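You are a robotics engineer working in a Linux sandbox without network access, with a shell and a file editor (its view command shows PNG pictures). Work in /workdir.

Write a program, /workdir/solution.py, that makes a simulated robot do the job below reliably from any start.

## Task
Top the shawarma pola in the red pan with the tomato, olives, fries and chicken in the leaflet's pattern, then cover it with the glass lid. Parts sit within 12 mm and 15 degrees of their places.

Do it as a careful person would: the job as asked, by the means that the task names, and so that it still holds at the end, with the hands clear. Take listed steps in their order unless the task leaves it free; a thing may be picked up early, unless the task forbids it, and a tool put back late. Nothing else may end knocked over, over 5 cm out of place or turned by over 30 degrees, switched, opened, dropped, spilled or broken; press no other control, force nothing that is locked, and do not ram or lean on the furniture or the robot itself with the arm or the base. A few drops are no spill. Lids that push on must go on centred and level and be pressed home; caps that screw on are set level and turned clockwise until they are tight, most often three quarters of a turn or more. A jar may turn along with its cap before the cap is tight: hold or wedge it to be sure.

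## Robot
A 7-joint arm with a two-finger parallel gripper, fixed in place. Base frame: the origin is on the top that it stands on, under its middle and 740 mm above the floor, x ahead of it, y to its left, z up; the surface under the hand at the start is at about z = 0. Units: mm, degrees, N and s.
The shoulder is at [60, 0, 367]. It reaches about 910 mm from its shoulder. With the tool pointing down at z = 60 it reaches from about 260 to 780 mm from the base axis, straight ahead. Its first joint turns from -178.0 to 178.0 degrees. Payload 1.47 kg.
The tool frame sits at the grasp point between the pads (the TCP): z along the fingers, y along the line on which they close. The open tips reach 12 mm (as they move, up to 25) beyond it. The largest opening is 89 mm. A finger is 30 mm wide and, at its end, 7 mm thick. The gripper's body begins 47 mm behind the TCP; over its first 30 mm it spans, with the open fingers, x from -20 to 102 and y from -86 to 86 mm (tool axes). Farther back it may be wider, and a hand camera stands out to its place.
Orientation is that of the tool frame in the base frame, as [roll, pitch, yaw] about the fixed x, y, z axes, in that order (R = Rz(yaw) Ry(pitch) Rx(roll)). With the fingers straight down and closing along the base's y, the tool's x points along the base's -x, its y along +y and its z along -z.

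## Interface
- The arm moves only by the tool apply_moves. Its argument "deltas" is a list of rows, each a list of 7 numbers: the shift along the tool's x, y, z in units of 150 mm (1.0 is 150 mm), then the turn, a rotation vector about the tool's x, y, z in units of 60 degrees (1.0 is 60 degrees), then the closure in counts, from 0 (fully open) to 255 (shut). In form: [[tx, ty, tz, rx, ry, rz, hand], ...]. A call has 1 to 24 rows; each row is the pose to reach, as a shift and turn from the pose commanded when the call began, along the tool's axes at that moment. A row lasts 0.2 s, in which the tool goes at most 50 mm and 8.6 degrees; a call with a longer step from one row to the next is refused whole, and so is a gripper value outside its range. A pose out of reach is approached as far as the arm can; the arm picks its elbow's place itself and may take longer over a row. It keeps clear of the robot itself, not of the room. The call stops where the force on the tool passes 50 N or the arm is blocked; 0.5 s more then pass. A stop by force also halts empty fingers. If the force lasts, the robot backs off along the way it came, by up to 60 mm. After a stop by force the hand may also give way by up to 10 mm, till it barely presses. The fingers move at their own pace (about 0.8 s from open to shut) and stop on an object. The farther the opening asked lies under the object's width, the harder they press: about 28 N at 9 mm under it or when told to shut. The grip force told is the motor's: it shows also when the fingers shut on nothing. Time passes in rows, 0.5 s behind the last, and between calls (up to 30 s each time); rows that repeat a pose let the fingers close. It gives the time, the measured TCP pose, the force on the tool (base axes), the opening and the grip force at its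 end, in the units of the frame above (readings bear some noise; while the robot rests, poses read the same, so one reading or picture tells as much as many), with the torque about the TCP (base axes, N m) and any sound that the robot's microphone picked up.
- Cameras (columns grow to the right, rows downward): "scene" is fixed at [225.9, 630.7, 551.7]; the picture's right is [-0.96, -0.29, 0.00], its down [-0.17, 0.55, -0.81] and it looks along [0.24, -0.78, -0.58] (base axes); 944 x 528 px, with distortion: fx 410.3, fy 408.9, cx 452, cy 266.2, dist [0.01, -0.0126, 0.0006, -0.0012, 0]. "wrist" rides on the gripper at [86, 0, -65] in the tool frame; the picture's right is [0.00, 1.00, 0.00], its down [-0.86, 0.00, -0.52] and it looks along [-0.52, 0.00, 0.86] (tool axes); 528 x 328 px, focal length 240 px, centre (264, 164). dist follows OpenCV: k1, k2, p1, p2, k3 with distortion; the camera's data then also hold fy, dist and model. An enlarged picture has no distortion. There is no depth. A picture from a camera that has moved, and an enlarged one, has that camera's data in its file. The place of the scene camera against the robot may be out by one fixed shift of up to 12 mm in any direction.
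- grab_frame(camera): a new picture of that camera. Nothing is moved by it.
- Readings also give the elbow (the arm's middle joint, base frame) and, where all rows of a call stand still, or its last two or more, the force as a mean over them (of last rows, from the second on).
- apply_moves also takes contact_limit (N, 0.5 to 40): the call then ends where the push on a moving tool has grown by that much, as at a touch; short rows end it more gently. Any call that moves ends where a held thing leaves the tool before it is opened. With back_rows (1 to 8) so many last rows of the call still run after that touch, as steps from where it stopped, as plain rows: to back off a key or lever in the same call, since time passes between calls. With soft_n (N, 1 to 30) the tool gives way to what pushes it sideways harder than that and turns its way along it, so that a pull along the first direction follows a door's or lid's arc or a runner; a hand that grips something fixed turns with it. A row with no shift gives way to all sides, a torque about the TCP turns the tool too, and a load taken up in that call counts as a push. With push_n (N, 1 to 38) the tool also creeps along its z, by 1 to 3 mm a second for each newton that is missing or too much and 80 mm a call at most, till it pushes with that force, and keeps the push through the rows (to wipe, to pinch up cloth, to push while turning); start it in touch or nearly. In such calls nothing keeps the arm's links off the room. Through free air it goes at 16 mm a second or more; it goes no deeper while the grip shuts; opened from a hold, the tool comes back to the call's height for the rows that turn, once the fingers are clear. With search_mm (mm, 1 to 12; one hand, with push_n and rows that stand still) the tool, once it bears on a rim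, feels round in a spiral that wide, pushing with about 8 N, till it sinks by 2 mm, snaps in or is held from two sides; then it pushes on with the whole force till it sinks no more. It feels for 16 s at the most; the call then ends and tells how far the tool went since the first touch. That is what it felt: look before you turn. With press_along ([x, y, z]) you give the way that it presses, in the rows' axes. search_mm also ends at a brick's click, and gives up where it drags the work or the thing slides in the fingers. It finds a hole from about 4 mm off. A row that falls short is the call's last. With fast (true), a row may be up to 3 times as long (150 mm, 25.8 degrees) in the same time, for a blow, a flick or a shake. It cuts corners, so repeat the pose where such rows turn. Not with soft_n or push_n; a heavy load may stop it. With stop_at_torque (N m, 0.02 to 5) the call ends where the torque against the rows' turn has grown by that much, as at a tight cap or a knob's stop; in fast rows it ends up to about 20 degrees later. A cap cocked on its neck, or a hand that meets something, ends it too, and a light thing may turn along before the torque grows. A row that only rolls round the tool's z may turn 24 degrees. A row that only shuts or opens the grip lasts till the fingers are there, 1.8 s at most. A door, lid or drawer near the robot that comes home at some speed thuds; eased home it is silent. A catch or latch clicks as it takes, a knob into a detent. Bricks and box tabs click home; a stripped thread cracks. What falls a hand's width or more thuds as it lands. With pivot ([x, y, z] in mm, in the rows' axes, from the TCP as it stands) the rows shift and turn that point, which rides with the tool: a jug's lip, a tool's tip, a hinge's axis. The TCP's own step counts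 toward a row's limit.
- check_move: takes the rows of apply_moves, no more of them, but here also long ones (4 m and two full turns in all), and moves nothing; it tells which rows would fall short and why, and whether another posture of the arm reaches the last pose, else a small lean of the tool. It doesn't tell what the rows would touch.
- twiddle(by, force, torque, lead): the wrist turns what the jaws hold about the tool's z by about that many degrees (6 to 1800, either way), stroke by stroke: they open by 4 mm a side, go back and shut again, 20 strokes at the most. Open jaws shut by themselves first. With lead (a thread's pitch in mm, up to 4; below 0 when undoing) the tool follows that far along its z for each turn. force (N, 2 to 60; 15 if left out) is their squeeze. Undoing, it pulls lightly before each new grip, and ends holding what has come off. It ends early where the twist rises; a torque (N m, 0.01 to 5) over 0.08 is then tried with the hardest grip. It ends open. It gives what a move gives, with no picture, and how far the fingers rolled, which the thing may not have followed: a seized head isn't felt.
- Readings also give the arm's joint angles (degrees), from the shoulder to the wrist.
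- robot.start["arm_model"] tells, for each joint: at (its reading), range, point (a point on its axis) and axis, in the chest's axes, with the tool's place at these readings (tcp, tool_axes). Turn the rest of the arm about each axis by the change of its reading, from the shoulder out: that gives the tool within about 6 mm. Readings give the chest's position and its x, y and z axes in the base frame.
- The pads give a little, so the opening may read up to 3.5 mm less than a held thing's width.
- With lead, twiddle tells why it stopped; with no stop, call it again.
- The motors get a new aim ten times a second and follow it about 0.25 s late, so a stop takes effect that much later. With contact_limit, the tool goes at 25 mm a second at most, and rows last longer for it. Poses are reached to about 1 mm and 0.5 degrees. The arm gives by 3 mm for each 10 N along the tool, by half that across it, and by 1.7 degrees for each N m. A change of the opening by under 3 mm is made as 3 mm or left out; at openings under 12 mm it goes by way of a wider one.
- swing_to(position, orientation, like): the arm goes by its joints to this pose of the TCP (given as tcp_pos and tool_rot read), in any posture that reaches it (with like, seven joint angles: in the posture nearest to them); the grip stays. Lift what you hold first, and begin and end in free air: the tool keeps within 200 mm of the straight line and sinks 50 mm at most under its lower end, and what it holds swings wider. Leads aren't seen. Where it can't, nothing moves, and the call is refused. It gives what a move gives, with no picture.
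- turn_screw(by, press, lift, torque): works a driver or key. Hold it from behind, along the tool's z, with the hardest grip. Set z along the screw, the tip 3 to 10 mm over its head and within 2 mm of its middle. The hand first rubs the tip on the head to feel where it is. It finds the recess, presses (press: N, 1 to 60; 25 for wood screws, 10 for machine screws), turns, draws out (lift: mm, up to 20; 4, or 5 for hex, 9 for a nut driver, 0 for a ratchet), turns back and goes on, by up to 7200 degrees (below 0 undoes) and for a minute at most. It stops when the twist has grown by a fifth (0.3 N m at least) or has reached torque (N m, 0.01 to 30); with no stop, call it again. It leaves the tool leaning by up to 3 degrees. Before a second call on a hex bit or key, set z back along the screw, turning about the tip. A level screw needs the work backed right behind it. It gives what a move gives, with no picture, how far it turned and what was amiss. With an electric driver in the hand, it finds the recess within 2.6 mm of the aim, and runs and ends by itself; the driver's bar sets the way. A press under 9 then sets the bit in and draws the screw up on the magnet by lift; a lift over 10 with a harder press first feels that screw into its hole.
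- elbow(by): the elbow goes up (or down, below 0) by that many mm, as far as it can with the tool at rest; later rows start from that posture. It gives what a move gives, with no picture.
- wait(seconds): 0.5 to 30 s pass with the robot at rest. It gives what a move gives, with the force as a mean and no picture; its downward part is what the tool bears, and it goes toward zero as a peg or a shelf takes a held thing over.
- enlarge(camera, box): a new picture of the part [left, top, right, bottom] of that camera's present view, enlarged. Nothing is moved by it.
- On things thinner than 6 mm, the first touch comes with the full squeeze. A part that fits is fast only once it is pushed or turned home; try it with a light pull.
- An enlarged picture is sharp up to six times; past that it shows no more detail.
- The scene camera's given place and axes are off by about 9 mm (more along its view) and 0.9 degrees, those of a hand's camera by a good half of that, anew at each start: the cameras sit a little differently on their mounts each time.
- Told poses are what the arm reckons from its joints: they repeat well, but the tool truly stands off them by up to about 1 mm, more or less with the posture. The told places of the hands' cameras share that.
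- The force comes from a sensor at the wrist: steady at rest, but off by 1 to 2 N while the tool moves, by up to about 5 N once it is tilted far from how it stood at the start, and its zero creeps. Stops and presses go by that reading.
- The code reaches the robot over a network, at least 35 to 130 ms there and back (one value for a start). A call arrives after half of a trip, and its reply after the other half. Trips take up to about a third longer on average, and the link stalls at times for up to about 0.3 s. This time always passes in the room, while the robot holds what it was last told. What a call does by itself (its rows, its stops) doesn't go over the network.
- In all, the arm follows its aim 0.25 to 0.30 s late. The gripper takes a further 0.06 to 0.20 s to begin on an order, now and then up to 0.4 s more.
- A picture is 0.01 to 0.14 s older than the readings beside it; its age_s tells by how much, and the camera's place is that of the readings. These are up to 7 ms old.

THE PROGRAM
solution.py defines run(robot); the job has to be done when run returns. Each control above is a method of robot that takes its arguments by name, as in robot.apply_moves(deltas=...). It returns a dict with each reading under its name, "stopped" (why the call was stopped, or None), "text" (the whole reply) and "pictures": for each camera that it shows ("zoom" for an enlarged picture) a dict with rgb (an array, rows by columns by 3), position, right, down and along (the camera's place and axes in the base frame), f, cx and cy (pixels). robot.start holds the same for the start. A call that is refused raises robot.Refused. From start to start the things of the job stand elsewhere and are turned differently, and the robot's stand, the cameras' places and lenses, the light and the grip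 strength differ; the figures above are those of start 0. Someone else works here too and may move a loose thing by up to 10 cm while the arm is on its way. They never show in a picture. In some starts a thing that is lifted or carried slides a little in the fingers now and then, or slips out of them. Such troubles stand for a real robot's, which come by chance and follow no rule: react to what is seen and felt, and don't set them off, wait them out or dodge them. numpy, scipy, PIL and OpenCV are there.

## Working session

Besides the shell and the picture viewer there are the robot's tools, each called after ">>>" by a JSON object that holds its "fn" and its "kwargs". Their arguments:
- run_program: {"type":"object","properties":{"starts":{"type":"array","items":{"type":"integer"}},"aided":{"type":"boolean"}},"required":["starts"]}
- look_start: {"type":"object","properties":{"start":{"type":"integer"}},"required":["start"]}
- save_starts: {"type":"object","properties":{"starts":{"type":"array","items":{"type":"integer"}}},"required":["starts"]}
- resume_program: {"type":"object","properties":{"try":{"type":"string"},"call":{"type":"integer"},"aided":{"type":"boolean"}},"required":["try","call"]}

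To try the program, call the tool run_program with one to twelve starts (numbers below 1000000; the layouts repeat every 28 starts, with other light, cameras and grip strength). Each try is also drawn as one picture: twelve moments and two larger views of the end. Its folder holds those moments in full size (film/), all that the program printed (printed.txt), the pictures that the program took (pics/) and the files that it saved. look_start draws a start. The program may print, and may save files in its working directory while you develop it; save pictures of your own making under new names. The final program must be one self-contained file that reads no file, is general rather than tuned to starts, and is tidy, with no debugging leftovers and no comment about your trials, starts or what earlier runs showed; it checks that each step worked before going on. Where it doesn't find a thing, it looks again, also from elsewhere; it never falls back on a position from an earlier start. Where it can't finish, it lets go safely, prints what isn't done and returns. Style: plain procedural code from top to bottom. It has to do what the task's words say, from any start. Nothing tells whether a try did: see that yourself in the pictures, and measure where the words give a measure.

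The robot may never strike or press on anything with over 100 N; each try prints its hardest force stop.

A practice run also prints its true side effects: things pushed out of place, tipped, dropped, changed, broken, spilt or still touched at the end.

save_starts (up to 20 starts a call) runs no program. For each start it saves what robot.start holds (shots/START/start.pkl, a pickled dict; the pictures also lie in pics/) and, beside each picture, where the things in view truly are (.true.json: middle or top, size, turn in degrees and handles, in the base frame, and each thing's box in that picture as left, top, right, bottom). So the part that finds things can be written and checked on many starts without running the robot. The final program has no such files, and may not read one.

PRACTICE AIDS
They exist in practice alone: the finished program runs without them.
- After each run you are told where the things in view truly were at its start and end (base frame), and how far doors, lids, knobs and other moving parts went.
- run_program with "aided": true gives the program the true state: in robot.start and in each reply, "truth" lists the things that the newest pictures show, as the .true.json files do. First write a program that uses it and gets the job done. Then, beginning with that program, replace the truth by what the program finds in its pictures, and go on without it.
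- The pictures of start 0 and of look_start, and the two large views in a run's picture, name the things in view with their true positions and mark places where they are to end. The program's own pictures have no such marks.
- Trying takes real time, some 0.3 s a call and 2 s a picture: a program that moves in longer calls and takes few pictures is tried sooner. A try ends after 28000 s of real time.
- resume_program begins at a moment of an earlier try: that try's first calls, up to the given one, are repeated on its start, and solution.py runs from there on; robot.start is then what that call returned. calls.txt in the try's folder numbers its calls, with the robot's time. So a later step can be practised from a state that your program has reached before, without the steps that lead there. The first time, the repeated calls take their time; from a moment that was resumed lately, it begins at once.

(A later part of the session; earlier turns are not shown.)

```bash
cd /workdir; for n in 0 17 6 19 21 3 25; do echo "== $n"; grep -E " (lid|seated|held|LID|DROPPED|INSP|REFIND|move)" runs/036_start$n/log.txt | grep -v "move stopped in row . *: the force" | sed -E 's/ +/ /g; s/np.float64//g' | awk '/seated/{printf "%s ", $(NF-4)$(NF-3); s=1; next} /move/{next} {if(s){print ""; s=0}; print}' | cut -c1-230 | head -24; done
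```

```text
== 0
 35.6 c23 lid [ 844. -106.8 70. 0. 0. 0. ] [ 844.7 -106. 70. 0. 0. 0. ] [ 844.2 -106.5 70. 0. 0. 0. ] 0.77 [([843.0, -108.0, 40.0], 0)]
 35.6 c23 lid at [ 844.2 -106.5 70. 0. 0. 0. ] [ 302.7 -125.1] askew 49.0 felt False
 42.0 c27 lid gripped [ 834.6 -105.2 75.1 -7.7 39.6 -5.4] 37.1 27.9
 48.6 c30 held knob 0.65 [543.1 21.4 144. ] [542.6 18.4 119. 0. 0. 0. ] hand [533. 19.7 149.4 -7.9 39.5 -5.6] drop [531.9 19.9 124.1 -7.7 39.6 -5.4] [([542.0, 18.0, 115.0], 0)]
5.40.3 5.2-0.2 5.20.3 5.3-0.1 -0.10.2 5.2-0. -0.0.1 5.20.1 5.40.1 0.0.1 0.-0.1 0.1-0. 0.10.1 5.3-0.3 
 99.0 c63 lid None None None 0.77 [([601.0, 612.0, -710.0], 0)]
 104.7 c68 lid None None None 0.77 [([601.0, 612.0, -710.0], 0)]
 106.2 c71 lid None None None 0.77 [([601.0, 612.0, -710.0], 0)]
 108.3 c74 lid None None None 0.77 [([601.0, 612.0, -710.0], 0)]
 110.1 c77 lid None None None 0.77 [([601.0, 612.0, -710.0], 0)]
 111.5 c80 lid None None None 0.77 [([601.0, 612.0, -710.0], 0)]
 113.4 c83 lid None None None 0.77 [([601.0, 612.0, -710.0], 0)]
 115.2 c86 lid None None None 0.77 [([601.0, 612.0, -710.0], 0)]
 116.7 c89 lid None None None 0.77 [([601.0, 612.0, -710.0], 0)]
 119.5 c92 lid None None None 0.77 [([601.0, 612.0, -710.0], 0)]
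 121.8 c95 lid None None None 0.77 [([601.0, 612.0, -710.0], 0)]
 124.2 c98 lid None None None 0.77 [([601.0, 612.0, -710.0], 0)]
 126.0 c101 lid None None None 0.77 [([601.0, 612.0, -710.0], 0)]
== 17
 36.4 c23 lid [906.8 27.7 70. 0. 0. 0. ] [906.8 27.7 70. 0. 0. 0. ] [906.8 27.7 70. 0. 0. 0. ] 0.66 [([905.0, 26.0, 40.0], 0)]
 36.4 c23 lid at [906.8 27.7 70. 0. 0. 0. ] [423.6 39.6] askew 49.0 felt False
 44.5 c27 lid gripped [897.1 27.4 75.1 1.9 40. 1.3] 37.5 28.3
 52.5 c30 held knob 0.7 [482.6 -9.3 144. ] [483.6 -9.8 119. 0. 0. 0. ] hand [473.9 -10.1 148.8 1.9 39.9 1.1] drop [473.5 -12.2 124.1 1.9 40. 1.3] [([482.0, -10.0, 114.0], 0)]
5.70.1 5.8-0.1 5.6-0.1 0.3-0.1 5.1-0.2 5.10.4 5.7-0. 5.5-0. 0.20.3 4.7-0.2 0.10.1 4.20.2 4.80.2 3.8-0.2 
 104.7 c66 lid [448.2 -12.1 105. 0. 16. -4. ] [430.7 -14.2 84. 0. 24. -4. ] None 0.21 [([454.0, -14.0, 80.0], 21)]
 109.7 c72 lid [448.3 -11.3 112. 0. 20. -4. ] [440.8 -10.6 105. 0. 24. -4. ] [444.8 -11.8 107. 0. 20. -4. ] 0.62 [([454.0, -14.0, 80.0], 21)]
 109.7 c72 lid at [444.8 -11.8 107. 0. 20. -4. ] [-38.4 0.1] askew 20.4 felt False
== 6
 35.9 c23 lid [886.2 -42.2 70. 0. 0. 0. ] [887. -42.9 70. 0. 0. 0. ] [886.5 -42.5 70. 0. 0. 0. ] 0.67 [([886.0, -42.0, 40.0], 0)]
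 35.9 c23 lid at [886.5 -42.5 70. 0. 0. 0. ] [380.1 65.5] askew 49.0 felt False
 43.2 c27 lid gripped [876.8 -42. 75.1 -2.9 39.9 -2.1] 37.7 21.6
 51.4 c30 held knob 0.63 [ 506.9 -111.6 144. ] [ 506.9 -109.1 119. 0. 0. 0. ] hand [ 497.2 -108.6 149.4 -2.8 39.9 -1.9] drop [ 496.7 -107.5 124.1 -2.9 39.9 -2.1] [([506.0, -109.0, 114.0], 0)]
6.10.1 5.7-0.5 6.0.1 5.9-0. 0.0.4 6.0.1 0.0. 5.9-0.4 0.1-0. 5.90.1 -0.1-0.1 -0.1-0.1 6.-0.2 5.90.1 
 106.1 c66 lid [ 488.1 -186. 84. 0. 4. 20. ] [ 488.1 -185.1 98. 0. 8. 20. ] [ 490.5 -182.8 98. 0. 8. 18. ] 0.53 [([493.0, -176.0, 72.0], 21)]
 106.1 c66 lid at [ 490.5 -182.8 98. 0. 8. 18. ] [-15.9 -74.8] askew 21.0 felt False
 114.5 c70 lid gripped [ 480.8 -180.6 102.7 -30.2 44.1 -1. ] 37.7 21.8
 124.0 c73 held knob 0.67 [886.2 -43.9 144. ] [885.7 -43.4 70. 0. 0. 0. ] hand [876.8 -39.6 149.4 -23.3 36.8 -15.4] drop [877.6 -38.7 75.1 -23. 36.8 -15.6] [([886.0, -43.0, 116.0], 2)]
-2.80.5 
 143.6 c84 lid [885.7 -42.4 70. 0. 0. 0. ] None None 0.53 [([874.0, 15.0, 40.0], 0)]
 147.6 c91 lid [873.4 15. 70. 0. 0. 0. ] [874.1 14.3 70. 0. 0. 0. ] [873.6 14.8 70. 0. 0. 0. ] 0.62 [([874.0, 15.0, 40.0], 0)]
 147.6 c91 lid at [873.6 14.8 70. 0. 0. 0. ] [367.2 122.8] askew 49.0 felt False
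 167.5 c102 REFIND PAN [ -0.1 2.1 8.4 -0.2 -0. -0. 552.3 -45.2] 90.0
 178.5 c108 REFIND PAN [ 0.3 2.1 8.3 -0.2 -0.1 -0. 552.6 -45.5] 90.0
 186.2 c117 INSPECTED pan [552.6 -45.5]
 194.5 c121 lid gripped [863.9 14.6 75.1 1. 40. 0.7] 37.7 22.1
 201.2 c124 held knob 0.57 [553.4 -49.5 144. ] [552.4 -46.5 119. 0. 0. 0. ] hand [542.7 -46.7 147.6 0.9 40.2 0.8] drop [542.9 -45.7 124.1 1. 40. 0.7] [([552.0, -46.0, 112.0], 1)]
0.6-0. 
 213.7 c134 lid [553.4 -45.5 119. 0. 0. 0. ] [553.4 -45.5 119. 0. 0. 0. ] [553.4 -45.5 119. 0. 0. 0. ] 0.54 [([553.0, -45.0, 89.0], 0)]
 213.7 c134 lid at [553.4 -45.5 119. 0. 0. 0. ] [0.8 0. ] askew 0.0 felt True
== 19
 33.8 c23 lid [897.5 -28. 70. 0. 0. 0. ] [898.2 -28. 70. 0. 0. 0. ] [897.7 -28. 70. 0. 0. 0. ] 0.76 [([897.0, -28.0, 40.0], 0)]
 33.8 c23 lid at [897.7 -28. 70. 0. 0. 0. ] [373.2 27.1] askew 49.0 felt False
 40.3 c27 lid gripped [888. -27.7 75.1 -1.9 40. -1.3] 37.7 27.4
 47.5 c30 held knob 0.65 [525.8 -56.1 144. ] [524.8 -54.6 119. 0. 0. 0. ] hand [515.1 -54.3 149.3 -2. 39.9 -1.4] drop [514.8 -54.7 124.1 -1.9 40. -1.3] [([525.0, -55.0, 115.0], 0)]
5.1-0. 5.10.1 5.20.1 5.10.1 0.1-0.1 5.30.1 -0.0.3 5.1-0.1 -0.0. 5.2-0.1 5.2-0.1 5.20.1 0.1-0.1 0.-0.1 
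 100.3 c66 lid [522.8 -55.6 119. 0. 0. 0. ] [524.9 -55.6 126. 0. 0. 0. ] [524.6 -55.6 124. 0. 0. 0. ] 0.57 [([524.0, -56.0, 95.0], 0)]
 100.3 c66 lid at [524.6 -55.6 124. 0. 0. 0. ] [ 0.1 -0.5] askew 5.0 felt False
 106.5 c70 lid gripped [514.9 -54.4 129.1 -6.8 39.7 -4.8] 37.2 27.9
 113.3 c73 held knob 0.65 [898. -27.7 144. ] [897. -27.2 70. 0. 0. 0. ] hand [887.4 -26. 148.2 -6.9 39.5 -4.9] drop [888.1 -26.8 75.1 -6.8 39.7 -4.8] [([896.0, -27.0, 114.0], 0)]
-1.30.4 
 129.7 c84 lid [897. -27.2 70. 0. 0. 0. ] [897.7 -27.9 70. 0. 0. 0. ] [897.3 -27.4 70. 0. 0. 0. ] 0.78 [([897.0, -27.0, 40.0], 0)]
 129.7 c84 lid at [897.3 -27.4 70. 0. 0. 0. ] [372.8 27.7] askew 49.0 felt False
 141.5 c93 REFIND PAN [ -1.7 -4.3 4.1 0.4 0.6 -0.9 552.5 -45.1] 90.0
 148.4 c102 INSPECTED pan [552.5 -45.1]
 156.1 c106 lid gripped [887.6 -27.1 75.1 -1.9 40. -1.3] 37.7 28.1
 163.1 c109 held knob 0.63 [552.8 -46.3 144. ] [552.8 -44.3 119. 0. 0. 0. ] hand [543.1 -44. 149.1 -2.2 39.9 -1.4] drop [542.8 -44.8 124.1 -1.9 40. -1.3] [([551.0, -44.0, 114.0], 1)]
0.10.3 
 175.0 c119 lid [552.8 -45.3 119. 0. 0. 0. ] [552.8 -45.3 119. 0. 0. 0. ] [552.8 -45.3 119. 0. 0. 0. ] 0.62 [([552.0, -45.0, 89.0], 0)]
 175.0 c119 lid at [552.8 -45.3 119. 0. 0. 0. ] [ 0.3 -0.2] askew 0.0 felt True
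== 21
 37.0 c23 lid [909.9 -17.1 70. 0. 0. 0. ] [909.9 -15.7 70. 0. 0. 0. ] [909.9 -16.7 70. 0. 0. 0. ] 0.74 [([909.0, -17.0, 40.0], 0)]
 37.0 c23 lid at [909.9 -16.7 70. 0. 0. 0. ] [406. 93.7] askew 49.0 felt False
 45.6 c27 lid gripped [900.2 -16.5 75.1 -1.1 40. -0.8] 37.7 25.7
 54.3 c30 held knob 0.59 [ 504.1 -109.4 144. ] [ 503.1 -107.9 119. 0. 0. 0. ] hand [ 493.4 -107.7 148.3 -1.2 40.2 -1. ] drop [ 494.3 -110.2 124.1 -1.1 40. -0.8] [([502.0, -108.0, 114.0], 1)]
5.6-0.1 5.4-0.2 5.60.4 -0.20.2 5.3-0.3 5.50.3 5.30.1 5.40.1 5.2-0.5 5.10.2 5.2-0.3 5.7-0. 5.20.3 5.2-0.3 
 109.7 c66 lid [ 437.5 -145.7 91. 0. 12. 12. ] [ 437.9 -149. 105. 0. 16. 12. ] [ 441.5 -145.3 103. 0. 14. 10. ] 0.6 [([446.0, -143.0, 77.0], 19)]
 109.7 c66 lid at [ 441.5 -145.3 103. 0. 14. 10. ] [-62.5 -34.9] askew 17.2 felt False
 118.5 c70 lid gripped [ 431.4 -142.5 106.2 -26.3 50.7 -7. ] 37.7 25.2
 128.4 c73 held knob 0.67 [905.4 -11.9 144. ] [909.9 -15.4 70. 0. 0. 0. ] hand [900.8 -11.9 149.2 -20.8 37.5 -14.1] drop [900.9 -13.2 75.1 -20.8 37.4 -14.2] [([904.0, -12.0, 118.0], 3)]
11.9-0. 
 144.3 c84 lid [907.9 -16.4 70. 0. 0. 0. ] [906.5 -15.7 70. 0. 0. 0. ] [907.4 -16.1 70. 0. 0. 0. ] 0.74 [([907.0, -16.0, 40.0], 0)]
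 144.3 c84 lid at [907.4 -16.1 70. 0. 0. 0. ] [403.5 94.3] askew 49.0 felt False
 156.7 c93 REFIND PAN [ -2.2 -2.1 -4.2 0.1 -0.1 0.3 555.4 -54.3] 88.5
 167.9 c99 REFIND PAN [ -3.8 -1.2 -4.2 0.2 0.2 0.3 554.8 -54.1] 88.5
 175.1 c108 INSPECTED pan [554.8 -54.1]
 183.0 c112 lid gripped [897.7 -15.9 75.1 -1.1 40. -0.8] 37.7 24.8
 190.3 c115 held knob 0.61 [556.1 -50.7 144. ] [554.1 -53.2 119. 0. 0. 0. ] hand [544.4 -53. 148.9 -1. 40.1 -1.1] drop [545.1 -54. 124.1 -1.1 40. -0.8] [([555.0, -53.0, 116.0], 1)]
-1.8-0.1 
 205.0 c125 lid [556.1 -52.2 119. 0. 0. 0. ] [556.8 -53.6 119. 0. 0. 0. ] [556.3 -52.7 119. 0. 0. 0. ] 0.51 [([556.0, -54.0, 89.0], 0)]
 205.0 c125 lid at [556.3 -52.7 119. 0. 0. 0. ] [1.5 1.5] askew 0.0 felt True
== 3
 37.2 c23 lid [891.7 -66. 70. 0. 0. 0. ] [893.8 -66. 70. 0. 0. 0. ] [892.4 -66. 70. 0. 0. 0. ] 0.75 [([891.0, -67.0, 40.0], 0)]
 37.2 c23 lid at [892.4 -66. 70. 0. 0. 0. ] [339.2 -21.4] askew 49.0 felt False
 44.3 c27 lid gripped [882.8 -65.2 75.1 -4.5 39.9 -3.2] 25.9 0.1
 52.4 c35 lid [845.4 -42. 70. 0. 0. 0. ] [844. -39.9 70. 0. 0. 0. ] [845. -41.3 70. 0. 0. 0. ] 0.76 [([844.0, -42.0, 40.0], 0)]
 52.4 c35 lid at [845. -41.3 70. 0. 0. 0. ] [291.7 3.3] askew 49.0 felt False
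 62.2 c47 INSPECTED pan [553.3 -44.6]
 71.7 c51 lid gripped [835.3 -40.8 75.1 -3. 39.9 -2.1] 37.8 27.9
 76.0 c53 DROPPED 220.0
 80.3 c58 lid None None None 0.76 [([777.0, -44.0, 68.0], 14)]
 84.5 c64 lid [783.9 -43.6 98. 0. -12. 0. ] [786. -42.2 98. 0. -16. 0. ] [784.6 -43.2 98. 0. -14. 0. ] 0.79 [([777.0, -44.0, 68.0], 14)]
 84.5 c64 lid at [784.6 -43.2 98. 0. -14. 0. ] [231.3 1.5] askew 21.0 felt False
 91.2 c68 lid gripped [776.4 -42.6 105.2 -3.1 25.9 -2.3] 38.1 28.3
 93.9 c70 held knob 0.66 [846.7 -41. 144. ] [845.7 -41.5 70. 0. 0. 0. ] hand [836. -40.9 148.7 -3.5 39.5 -2.7] drop [835.3 -40.7 75.1 -3.4 39.9 -2.4] [([844.0, -42.0, 113.0], 2)]
0.0.2 
 113.5 c81 lid [846.7 -40.5 70. 0. 0. 0. ] [846. -41.2 70. 0. 0. 0. ] [846.4 -40.7 70. 0. 0. 0. ] 0.67 [([845.0, -42.0, 40.0], 0)]
 113.5 c81 lid at [846.4 -40.7 70. 0. 0. 0. ] [293.1 3.9] askew 49.0 felt False
 122.9 c93 INSPECTED pan [553.3 -44.6]
 131.9 c97 lid gripped [836.8 -40.2 75.1 -3. 39.9 -2.1] 37.8 27.9
 138.3 c100 held knob 0.57 [552.5 -42.4 144. ] [553. -45.4 119. 0. 0. 0. ] hand [543.3 -44.9 148.4 -3.1 39.9 -1.9] drop [543.6 -44.1 124.1 -3. 39.9 -2.1] [([550.0, -45.0, 109.0], 0)]
4.-0.1 4.20.2 8.2-0.2 8.5-0.2 7.0.3 8.0.1 7.80.2 3.6-0.2 8.70. 8.3-0.1 7.40.6 0.10.1 3.20.1 6.80.1 
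 195.2 c136 lid [556. -46.4 119. 0. 0. 0. ] [554.9 -46.9 126. 0. 0. 0. ] [556.5 -46.5 122. 0. 2. 0. ] 0.5 [([556.0, -47.0, 92.0], 2)]
 195.2 c136 lid at [556.5 -46.5 122. 0. 2. 0. ] [ 3.2 -1.8] askew 3.0 felt False
 205.7 c140 lid gripped [546.7 -45.6 126.7 -5.4 41.8 -3.8] 37.8 27.5
 210.9 c142 held knob 0.65 [847. -42.1 144. ] [846. -41.6 70. 0. 0. 0. ] hand [836.3 -40.7 148.2 -5.6 39.9 -3.8] drop [836.8 -39.8 75.1 -5.3 39.8 -3.7] [([845.0, -42.0, 113.0], 2)]
== 25
 34.6 c23 lid [874.5 6. 70. 0. 0. 0. ] [875.2 6. 70. 0. 0. 0. ] [874.7 6. 70. 0. 0. 0. ] 0.79 [([874.0, 6.0, 40.0], 0)]
 34.6 c23 lid at [874.7 6. 70. 0. 0. 0. ] [321.1 50.9] askew 49.0 felt False
 43.6 c27 lid gripped [865. 5.9 75.1 0.4 40. 0.3] 37.4 20.1
 49.9 c29 DROPPED 80.0
 54.6 c34 lid None None None 0.79 [([674.0, -16.0, 77.0], 19)]
 55.9 c37 lid None None None 0.79 [([674.0, -16.0, 77.0], 19)]
 57.5 c40 lid None None None 0.79 [([674.0, -16.0, 77.0], 19)]
 62.4 c46 lid [682.6 -12.9 105. 0. -20. -4. ] [684.7 -13.6 105. 0. -20. -4. ] [683.4 -13.1 106. 0. -18. -4. ] 0.61 [([674.0, -16.0, 77.0], 19)]
 62.4 c46 lid at [683.4 -13.1 106. 0. -18. -4. ] [129.8 31.8] askew 18.44 felt False
 70.0 c50 lid gripped [675.7 -12.5 113.8 0.3 22. -4.3] 37.4 19.4
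 74.6 c52 held knob 0.64 [876.6 6.1 144. ] [875.1 6.1 70. 0. 0. 0. ] hand [865.4 6.3 148.6 -1.3 40. -0.8] drop [865. 6.2 75.1 -1.2 40. -0.8] [([875.0, 7.0, 113.0], 2)]
0.3-0.2 
 92.4 c63 lid [876.1 7.1 70. 0. 0. 0. ] [878.9 8.5 70. 0. 0. 0. ] [877. 7.6 70. 0. 0. 0. ] 0.74 [([875.0, 7.0, 40.0], 0)]
 92.4 c63 lid at [877. 7.6 70. 0. 0. 0. ] [323.4 52.5] askew 49.0 felt False
 105.7 c77 INSPECTED pan [553.6 -44.9]
 112.8 c81 lid gripped [867.3 7.5 75.1 0.5 40. 0.4] 37.4 20.0
 119.7 c84 held knob 0.56 [552.4 -42.2 144. ] [553.4 -44.7 119. 0. 0. 0. ] hand [543.7 -44.8 148.3 0.7 40. 0.1] drop [543.9 -45. 124.1 0.5 40. 0.4] [([550.0, -44.0, 109.0], 0)]
3.80.1 3.70.1 7.1-0.6 -0.10.3 6.90.2 0.40.3 6.60.2 3.6-0.4 8.5-0.3 5.9-0.1 5.80.6 5.70.1 4.8-0.2 2.4-0.5 
 173.5 c120 lid [555.4 -43.7 119. 0. 0. 0. ] [556.1 -43.7 119. 0. 0. 0. ] [555.6 -43.7 119. 0. 0. 0. ] 0.57 [([554.0, -44.0, 89.0], 0)]
 173.5 c120 lid at [555.6 -43.7 119. 0. 0. 0. ] [2. 1.2] askew 0.0 felt False
```

```bash
cd /workdir && ls && wc -l src/* && cat src/g_job.py
```

```text
build.py
core.py
data.py
dev.py
final_v1.py
final_v2.py
lib0.py
mont.py
pics
runs
shots
solution.py
src
start0
tmp
  170 src/a_const.py
  124 src/b_motion.py
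  176 src/c_pics.py
  191 src/d_scene.py
  101 src/e_pieces.py
  208 src/f_plan.py
  563 src/g_job.py
 1533 total
# ---------------------------------------------------------------- looking

def snap(loaded=False):
    picture = arm['robot'].grab_frame(camera='wrist')['pictures']['wrist']
    view = as_view(picture, (arm['pose'], arm['width'], loaded))
    dev_view(view)  # dev
    return view


def look_from(where):
    """The view from a pose, or None if the hand does not get there."""
    return snap(arm['holding']) if where is not None and travel(where) else None


def close_up(view, place, reach):
    """An enlarged view of what lies about a place."""
    height, width = view['open'].shape
    half = np.array([width / height, 1]) * np.clip(reach * view['f'] / length(place - view['origin']), 28, height / 2)
    corner = np.clip(project(view, place) - half, 0, [width, height] - 2 * half)
    reply = arm['robot'].enlarge(camera='wrist', box=[int(value) for value in (*corner, *(corner + 2 * half))])
    zoom = as_view(reply['pictures']['zoom'], view['hand'])
    dev_view(zoom)  # dev
    return zoom


def circle_pan(near):
    """Three views of the pan from different sides."""
    views = []
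    for yaw, lean, aside, height in ((80, 5, 70, 270), (0, 10, 50, 260), (-80, 5, 100, 330)):
        where = pose((0, 0, 0), yaw, unit(yaw) * lean)
        where[:3] = np.append(near + unit(yaw) * aside, height) - tool_axes(where) @ CAMERA
        views.append(look_from(where))
    return [view for view in views if view is not None]


def renewed(views):
    return [as_view(view['picture'], view['hand']) for view in views]


def sweep(shift):
    """Views along the table from high up."""
    stops = [((360, -90, 290), 0), ((600, -60, 340), 25), ((740, -30, 280), 38)]
    views = [look_from(pose(np.add(position, shift), 0, (lean, 0))) for position, lean in stops]
    return [view for view in views if view is not None]


def survey():
    """Find the kitchenware and the toppings, and calibrate the hand camera on the pola's edge."""
    for shift in ((0, 0, 0), (0, 80, 30), (10, -60, 50)):
        go_home()
        wide = sweep(shift)
        for view in wide[:1]:
            balance_white(view['picture'])
        world['mat'] = find_mat(wide) if wide else None
        if world['mat'] is None:
            continue
        near = max((spot_pan(view, world['mat']['middle'], 350) for view in wide), key=lambda spot: spot[0])[1]
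        close = circle_pan(near)
        fit = fit_pan(close + wide[1:2], near, 5)
        if fit is None:
            continue
        world.update({'camera error': fit[:6], 'pan': fit[6:]})
        wide, close = renewed(wide), renewed(close)
        world['mat'] = find_mat(wide + close)
        world.update(handles=find_handles(close + wide[1:2]), leaflet=find_leaflet(wide + close))
        if world['handles'] is not None and world['leaflet'] is not None:
            break
    else:
        raise Unfinished('the pan on its mat and the leaflet were not found')
    lids = [find_lid(view, pose((*world['mat']['middle'], PARKED_Z)), 450, 2, [PARKED_Z]) for view in wide]
    world['lid'] = next((lid for lid in lids[::-1] if lid is not None), None)
    for view in wide[::-1] + close:
        notice(view)
    look_over(np.array([240, world['mat']['middle'][1]]), 250)
    note('survey', {key: value for key, value in world.items() if key != 'pieces'})  # dev
    dev_map()  # dev


def pan_moved(view):
    if length(view['origin'][:2] - world['pan']) > 200:
        return False
    pixels = pola_edge(view, world['pan'])
    note('pan check', len(pixels), np.median(np.abs(off_circle(view, pixels, world['pan']))) if len(pixels) else None)  # dev
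    return len(pixels) >= 20 and np.median(np.abs(off_circle(view, pixels, world['pan']))) > 2.8


def refind_pan():
    """Measure the pan anew and forget what was known about the pieces in it."""
    world['pieces'] = [piece for piece in world['pieces'] if not in_pan(piece['middle'])]
    for _ in range(4):
        views = circle_pan(world['pan'])
        fit = fit_pan(views, world['pan'], 0.5)
        if fit is None:
            continue
        moved, world['pan'] = length(fit[6:] - world['pan']), fit[6:]
        handles = find_handles(views)
        note('REFIND PAN', fit, handles)  # dev
        if handles is not None and moved < 30:
            world['handles'] += wrap(handles - world['handles'], 180)
            for view in views:
                notice(view)
            return
    raise Unfinished('the pan was moved and not found again')


def notice(view):
    """Bring the list of pieces up to date with a view."""
    mask = bare(view)
    middle = at_height(view, view['origin'] + view['axes'] @ [0, -0.2, 1], PLAN_Z)
    reach = min(330, 1.1 * view['origin'][2])
    plan = flatten(view, middle, reach, 1.25, mask)

    def in_sight(piece):
        points = piece['middle'] + 1.25 * (body(piece) - piece['middle'])
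        within = np.abs(piece['middle'][:2] - middle[:2]).max() < reach - 40
        return within and sample(view, view['open'] & mask, points[None]).min() > 0.99

    seen = [piece for kind in SIZES for piece in pieces_in(plan, kind)]
    for piece in world['pieces']:
        ray = view['origin'] - piece['middle']
        if in_sight(piece) and length(ray) < 280 and ray[2] > 0.85 * length(ray):
            if piece.get('laid'):
                piece['laid'] = nearest(seen, piece, 7) is not None
            elif nearest(seen, piece, 12) is None:
                forget(piece)
    for piece in sorted(seen, key=lambda piece: -piece['share']):
        known = nearest(world['pieces'], piece, 14 if in_sight(piece) else 30)
        if known is None and plausible(piece):
            world['pieces'].append(piece)
        elif known is not None and in_sight(piece) and not known.get('laid'):
            forget(known)
            world['pieces'].append(piece)


def plausible(piece):
    """A piece can turn up in the pan only once its kind is being laid: in a slot, or anywhere if one is missing."""
    kind = piece['kind']
    missing = sum(other['kind'] == kind for other in world['pieces']) < PATTERN[kind][0]
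    in_slot = length(slots(kind)[:, :2] - piece['middle'][:2]).min() < SHIFT_ALLOWED
    return not in_pan(piece['middle']) or ((missing or in_slot) and world['tries'][kind].any())


def nearest(pieces, piece, limit):
    """The nearest of the pieces of the same kind, if it is within the limit."""
    gaps = [length(other['middle'][:2] - piece['middle'][:2]) if other['kind'] == piece['kind'] else np.inf
            for other in pieces]
    return pieces[np.argmin(gaps)] if min(gaps, default=np.inf) < limit else None


def forget(piece):
    world['pieces'] = [other for other in world['pieces'] if other is not piece]


def look_over(place, distance):
    """Look down on a place and note what is there; None if that fails or the pan has moved."""
    if contorted():
        go_home()
    view = look_from(viewpoint(np.append(place[:2], ground(place) + 6), distance))
    if view is None:
        return None
    if pan_moved(view):
        return refind_pan()
    notice(view)
    return view


def sighting(view, piece):
    """A fine plan of a piece and the evidence in it for that piece alone."""
    zoom = close_up(view, piece['middle'], 50)
    middle = at_height(zoom, piece['middle'], PLAN_Z)
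    plan = flatten(zoom, middle, 60, 0.5, bare(zoom))
    mask = ndimage.binary_opening(coloured(plan, piece['kind']), disc(3, 0.5))
    outline = at_height(zoom, body(piece), PLAN_Z)[:, :2]
    around = fill(mask.shape, (outline - plan['points'][0, 0, :2]) / 0.5)
    return plan, votes(plan, mask & (ndimage.distance_transform_edt(~around) < 20))


def examine(piece):
    """Look closely at a piece and return it as it lies, or None if it is not there."""
    view = look_over(piece['middle'], 165)
    piece = nearest(world['pieces'], piece, 20) or piece
    forget(piece)
    if view is None:
        return None
    kind = piece['kind']
    for _ in range(2):
        sightings = [sighting(view, piece)]
        fit = best_posture(kind, at_rest(kind, 3), sightings, piece['middle'])
        note('examine', kind, fit['middle'], round(bearing(fit['axes'][:, 0]), 1), 'tilt', tilt(kind, fit['axes']), 'share', round(fit['share'], 2))  # dev
        if fit['share'] > 0.25 or not troubles(piece):
            break
        view = look_from(viewpoint(piece['middle'], 165, view))
        if view is None:
            return None
    if fit['share'] > 0.25 and (fit['share'] < 0.5 or over_edge(fit)):
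        second = look_from(viewpoint(fit['middle'], 165, view))
        if second is not None:
            sightings.append(sighting(second, fit))
            fit = best_posture(kind, leaning(fit), sightings, fit['middle'])
            note(' two views', fit['middle'], round(bearing(fit['axes'][:, 0]), 1), 'tilt', tilt(kind, fit['axes']), fit['axes'][:, 2], 'share', round(fit['share'], 2))  # dev
    dev_truth(fit)  # dev
    if fit['share'] < 0.35:
        return None
    fit['overturned'] = kind == 'chicken' and (fit['share'] < 0.76 or shows_underside(sightings[0][0]['view'], fit))
    forget(nearest(world['pieces'], fit, 9))
    world['pieces'].append(fit)
    return fit


# ---------------------------------------------------------------- laying the toppings

def slots(kind):
    """The places [x, y, yaw, step] that the leaflet gives to a topping; a turn by whole steps makes no difference."""
    count, radius, first, turn = PATTERN[kind]
    angles = world['handles'] + first + np.arange(count) * 360 / count
    return np.column_stack([world['pan'] + radius * unit(angles), angles + turn,
                            np.full(count, 15 if is_round(kind) else period(kind))])


def misfit(piece, slot, span):
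    """How far a piece is from lying in a slot, as a share of what is allowed; turns count within the span."""
    turn = 0 if is_round(piece['kind']) else wrap(bearing(piece['axes'][:, 0]) - slot[2], span)
    return max(length(piece['middle'][:2] - slot[:2]) / SHIFT_ALLOWED,
               np.hypot(turn, 0.4 * tilt(piece['kind'], piece['axes'])) / TURN_ALLOWED)


def empty_slots(kind):
    laid = [piece['middle'][:2] for piece in world['pieces'] if piece['kind'] == kind and piece.get('laid')]
    return [index for index, slot in enumerate(slots(kind))
            if all(length(middle - slot[:2]) > SHIFT_ALLOWED for middle in laid)]


def troubles(piece):
    """How often a look or a grasp has come to nothing near a piece."""
    return sum(length(missed[:2] - piece['middle'][:2]) < 25 for missed in world['missed'])


def loose_piece(kind):
    """The next piece to see to: the nearest to the pan's middle of those that have given least trouble."""
    def order(piece):
        return length(piece['middle'][:2] - world['pan']) + 200 * troubles(piece) + 300 * max(0.5 - piece['share'], 0)

    loose = [piece for piece in world['pieces'] if piece['kind'] == kind and not piece.get('laid')]
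    return min((piece for piece in loose if troubles(piece) < 6), key=order, default=None)


def search(kind):
    """Look over the table, part by part, until a loose piece of this kind shows; false if none does."""
    note('SEARCH', kind)  # dev
    x, y = world['pan']
    places = [(x, y), (340, y + 120), (220, y + 90), (220, y - 90), (340, y - 130), (250, y - 290), (x, y - 170),
              (x + 190, y - 130), (x + 190, y + 130), (x, y + 170)]
    set_opening(WIDE_OPEN)
    for distance in (240, 180):
        for place in places:
            look_over(np.array(place), distance)
            if loose_piece(kind):
                return True
    return False


def distrust(place, reach):
    """Have the pieces near a place checked again."""
    for piece in world['pieces']:
        if length(piece['middle'][:2] - place[:2]) < reach:
            piece.pop('laid', None)


def pick(piece, grasp, opening):
    """Take hold of a piece and lift it."""
    set_opening(opening)
    arrived = travel(hover(grasp)) and lower(grasp) < 4.5
    if arrived:
        grip(GRIPS[piece['kind']])
        note('gripped', arm['width'], DEV['grip'])  # dev
        if arm['holding'] and 0.6 * held_width(piece, grasp) < arm['width'] < held_width(piece, grasp) + 6:
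            arm['overhang'] = length(body(piece) - backed(grasp, -17)[:3]).max()
            forget(piece)
            lift()
            return True
        grip(opening)
    world['missed'].append(grasp)
    distrust(grasp, 40)
    note('MISSED')  # dev
    lift()
    if not arrived:
        set_opening(WIDE_OPEN)
        look_over(world['pan'], 230)
    return False


def bring(piece, grasp, slot):
    """Carry the held piece over a slot; returns the pose in which to let go, or None."""
    options = (drop for _, drop in drops(piece, grasp, slot)) if arm['holding'] else ()
    drop = next((drop for drop in options if reachable(route(arm['pose'], hover(drop)) + [drop])), None)
    return drop if drop is not None and travel(hover(drop)) and arm['holding'] else None


def put(piece, grasp, drop, slack):
    """Lower the held piece and let go of it at most this far above the pose; false if that is not done."""
    short = lower(drop)
    note('lowered', round(short, 1), arm['width'], DEV['grip'])  # dev
    if not arm['holding'] or short > slack:
        note('BLOCKED')  # dev
        distrust(drop, 45)
        lift()
        return False
    grip(held_width(piece, grasp) + 7)
    lift()
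    turn = tool_axes(drop) @ tool_axes(grasp).T
    world['pieces'].append({**piece, 'middle': drop[:3] + turn @ (piece['middle'] - grasp[:3]),
                            'axes': turn @ piece['axes']})
    return True


def set_aside(piece, grasp):
    """Put the held piece on an open place of the mat or, if it has slipped out, look where it fell."""
    for slack in (25, 55):
        drop = bring(piece, grasp, spare_slot())
        if drop is not None and put(piece, grasp, drop, slack):
            world['missed'].append(raised(drop, CARRY_Z))
            look_over(world['pan'], 230)
            return
    if arm['holding']:
        raise Unfinished(f'no place was found to put down the {piece["kind"]}')
    note('LOST', arm['pose'])  # dev
    place = arm['pose'][:3]
    distrust(place, 90)
    set_opening(WIDE_OPEN)
    look_over(place, 240)


def transfer(piece, index):
    """Bring a piece to a slot of the pattern or, failing that, to an open place on the mat."""
    kind = piece['kind']
    plan = plan_pick(piece, slots(kind)[index]) or plan_pick(piece, spare_slot())
    if plan is None:
        note('NO PLAN')  # dev
        world['missed'].append(pose(piece['middle']))
        return
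    grasp, opening, _ = plan
    if not pick(piece, grasp, opening):
        return
    drop = bring(piece, grasp, slots(kind)[index])
    if drop is not None and pan_moved(snap(loaded=True)):
        refind_pan()
        drop = bring(piece, grasp, slots(kind)[index])
    if drop is not None and put(piece, grasp, drop, 5):
        world['missed'] = [missed for missed in world['missed'] if length(missed[:2] - slots(kind)[index, :2]) > 30]
    else:
        set_aside(piece, grasp)


def turn_over(piece):
    """Bring an overturned piece to an open part of the mat or, if it lies there already, roll it on by a side."""
    slot = np.array([min(335, world['pan'][0] - 200), world['mat']['middle'][1] + 105, 0, 180])
    if length(piece['middle'][:2] - slot[:2]) < 45 and abs(wrap(bearing(piece['axes'][:, 0]), 180)) < 15:
        go_home()
        plan = plan_roll(piece)
    else:
        plan = plan_pick(piece, slot) or (plan_pick(piece, spare_slot()) if in_pan(piece['middle']) else None)
    note('FLIP', plan is not None)  # dev
    if plan is None:
        world['missed'].append(pose(piece['middle']))
        return
    grasp, opening, drop = plan
    if pick(piece, grasp, opening) and not (travel(hover(drop)) and put(piece, grasp, drop, 10)):
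        set_aside(piece, grasp)


def see_to(piece):
    """Look closely at a piece and accept it where it lies or move it, counting the tries for each slot."""
    place, kind = piece['middle'], piece['kind']
    piece = examine(piece)
    if piece is None:
        world['missed'].append(pose(place))
        return
    if piece['overturned'] and world['turns'] < 12:
        world.update(turns=world['turns'] + 1, inspected=False)
        turn_over(piece)
        return
    empty, tries = empty_slots(kind), world['tries'][kind]
    distances = length(slots(kind)[empty, :2] - piece['middle'][:2])
    index = empty[np.argmin(distances if in_pan(piece['middle']) else 60 * tries[empty] - distances)]
    error = misfit(piece, slots(kind)[index], period(kind) if tries[index] < 3 else 180)
    note('misfit', kind, index, round(error, 2))  # dev
    if error < min(0.3 + 0.15 * max(tries[index], 1), 0.9):
        piece['laid'] = True
    else:
        tries[index] += 1
        world['inspected'] = False
        transfer(piece, index)


def inspect_pattern():
    """Look the whole pola over, so that any piece that has left its slot is noticed."""
    set_opening(WIDE_OPEN)
    views = [look_over(world['pan'] + 60 * unit(angle), 220) for angle in (0, 90, 180, 270)]
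    world['inspected'] = any(view is not None for view in views)
    dev_final()  # dev


def top_pola():
    """Lay the toppings in the leaflet's order, then inspect the pattern and mend it until it is whole."""
    searches = dict.fromkeys(SIZES, 0)
    for _ in range(120):
        kind = next((kind for kind in SIZES if empty_slots(kind) and searches[kind] < 3), None)
        if kind is None and world['inspected']:
            break
        if kind is None:
            inspect_pattern()
        elif loose_piece(kind) or search(kind):
            see_to(loose_piece(kind))
        else:
            searches[kind] += 1
            world['missed'].clear()
    missing = [f'{len(empty_slots(kind))} x {kind}' for kind in SIZES if empty_slots(kind)]
    if missing:
        raise Unfinished(f'the pattern lacks {", ".join(missing)}, so the lid was left off')


# ---------------------------------------------------------------- the lid

def locate_lid():
    """Look at the lid from two angles, starting where it was last, and return its pose, or None."""
    x, y = world['pan']
    guesses = [pose((x + ahead, y + aside, level)) for aside in (0, 90, -90)
               for ahead, level in ((320, PARKED_Z), (220, 95), (120, 105), (0, SEATED_Z))]
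    if world['lid'] is not None:
        guesses = [world['lid']] + sorted(guesses, key=lambda guess: length(guess[:2] - world['lid'][:2]))
    set_opening(WIDE_OPEN)
    for guess in guesses:
        if contorted():
            go_home()
        steep = look_from(viewpoint(guess[:3], 220))
        first = None if steep is None else find_lid(steep, guess, 150, 1, KNOB_LEVELS[::7])
        slanted = None if first is None else look_from(viewpoint(first[:3], 190, steep))
        second = None if slanted is None else find_lid(slanted, first, 60, 0.7, KNOB_LEVELS[::7])
        lid = None if second is None else measure_lid([steep, slanted], [first, second])
        note('lid', first, second, lid, DEV.get('joint'), [(t['centre'], t['tilt']) for t in DEV['truth'] if 'lid' in t['name']])  # dev
        if lid is not None:
            return lid
    return None


def knob_pose(lid, yaw, lean):
    """The pose that holds the knob of a lid, with this yaw and lean of the hand against the lid's axis."""
    axes = (tool_axes(lid) * [1, -1, -1]) @ tool_axes(pose((0, 0, 0), yaw, unit(yaw) * lean))
    return backed(as_pose(backed(lid, -KNOB_HEIGHT / 2)[:3], axes, yaw), tip_length(KNOB_WIDTH) - 9)


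def land_lid(drop):
    """Ease the held lid down at a pose; returns how far above it the lid came to rest."""
    above = max(arm['pose'][2], drop[2] + 15)
    follow(path([raised(arm['pose'], above), raised(drop, above)], 15))
    follow(path([drop - [0, 0, 15, 0, 0, 0]], 2), contact_limit=6)
    note('seated', drop[:2], arm['pose'] - drop, arm['width'])  # dev
    return arm['pose'][2] - drop[2]


def seat_lid(drop):
    """Set the held lid down, a little to each side while its skirt lands on the rim; true if it is felt to sink in."""
    angles, landings = np.arange(0, 360, 60), []
    for aside in [(0, 0), *(3 * unit(angles)), *(5 * unit(angles + 30))]:
        aim = drop + [*aside, 0, 0, 0, 0]
        landings.append((land_lid(aim), aim))
        if landings[-1][0] < 1.7 or not arm['holding']:
            return arm['holding']
    land_lid(min(landings, key=lambda landing: landing[0])[1])
    return False


def carry_lid(goal):
    """Take the lid by its knob and bring it, level, over a goal; returns the pose in which to set it down, or None."""
    lid = world['lid']
    stages, yaw = [lid, pose((*lid[:2], CARRIED_Z)), raised(goal, CARRIED_Z), goal], bearing(lid[:2] - SHOULDER)
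    for lean in (40, 48, 55):
        grasp, lifted, above, drop = (knob_pose(stage, yaw, lean) for stage in stages)
        if reachable(route(arm['pose'], hover(grasp)) + [grasp, lifted, above, drop]):
            break
    else:
        raise Unfinished('the lid is out of reach')
    set_opening(KNOB_WIDTH + 24)
    if not travel(hover(grasp)) or lower(grasp) > 4:
        note('LID BLOCKED')  # dev
        return None
    grip(KNOB_WIDTH - 12)
    note('lid gripped', grasp, arm['width'], DEV['grip'])  # dev
    if not arm['holding']:
        return None
    dev_slip(lifted, above)  # dev
    arrived = follow(path([lifted, above], 15, 3))
    world['lid'] = pose((*(lid[:2] + arm['pose'][:2] - lifted[:2]), goal[2] if arrived else SEATED_Z))
    if not (arrived and arm['holding']):
        note('LID LOST')  # dev
        return grasp if arm['holding'] else None
    share, knob = spot_knob(snap(), raised(world['lid'], CARRIED_Z), 15)
    note('held knob', share, knob, world['lid'], 'hand', arm['pose'], 'drop', drop, [(t['centre'], t['tilt']) for t in DEV['truth'] if 'lid' in t['name']])  # dev
    # The fingers centre the knob between them, so it can only have slid along them.
    slid = (knob[:2] - world['lid'][:2]) @ unit(yaw)
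    if share > 0.3 and abs(slid) > 3:
        drop[:2] -= slid * unit(yaw)
    return drop


def cover():
    """Put the lid on the pan. If it comes to lie askew there, take it off and inspect the pan before the next try."""
    parking, felt = None, False
    for tries in range(9):
        lid = locate_lid()
        if lid is None:
            raise Unfinished('the lid was not found')
        askew = max(abs(lid[2] - SEATED_Z), length(lid[4:]))
        note('lid at', lid, lid[:2] - world['pan'], 'askew', askew, 'felt', felt)  # dev
        if length(lid[:2] - world['pan']) < 6 and askew < (4 if felt else 1):
            return
        world['lid'], on_mat, felt = lid, lid[2] < PARKED_Z + 8, False
        if on_mat:
            parking = lid
            top_pola()
        if on_mat or parking is None or tries > 4:
            drop = carry_lid(pose((*world['pan'], SEATED_Z)))
            felt = drop is not None and seat_lid(drop)
        else:
            drop = carry_lid(parking)
            if drop is not None:
                land_lid(drop)
        grip(KNOB_WIDTH + 24)
        follow(path([backed(arm['pose'], 50)], 20))
        world['inspected'] = False
    raise Unfinished('the lid may not sit squarely on the pan')


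# ---------------------------------------------------------------- the job

def let_go():
    """Set down whatever is held where the hand is, and rise clear of it."""
    if arm['holding']:
        below = arm['pose'].copy()
        below[2] = ground(below) + tip_length(arm['width'])
        follow(path([below], 5), contact_limit=3)
        grip(arm['width'] + 12)
    lift()


def run(robot):
    joints = robot.start['joint angles']
    arm.update(robot=robot, closure=0, overhang=0)
    take_reading(robot.start, joints[0] + joints[2] - joints[6] - joints[4] * np.cos(np.radians(joints[5])))
    world.update({'camera error': np.zeros(6), 'white': np.zeros(3, np.float32), 'leaflet': None, 'lid': None,
                  'pieces': [], 'missed': [], 'tries': {kind: np.zeros(PATTERN[kind][0]) for kind in SIZES},
                  'turns': 0, 'inspected': False})
    try:
        survey()
        top_pola()
        cover()
        print('The pola is topped and covered.')
    except (Unfinished, robot.Refused) as reason:
        print(f'Not done: {reason}.')
        let_go()
    go_home()
```

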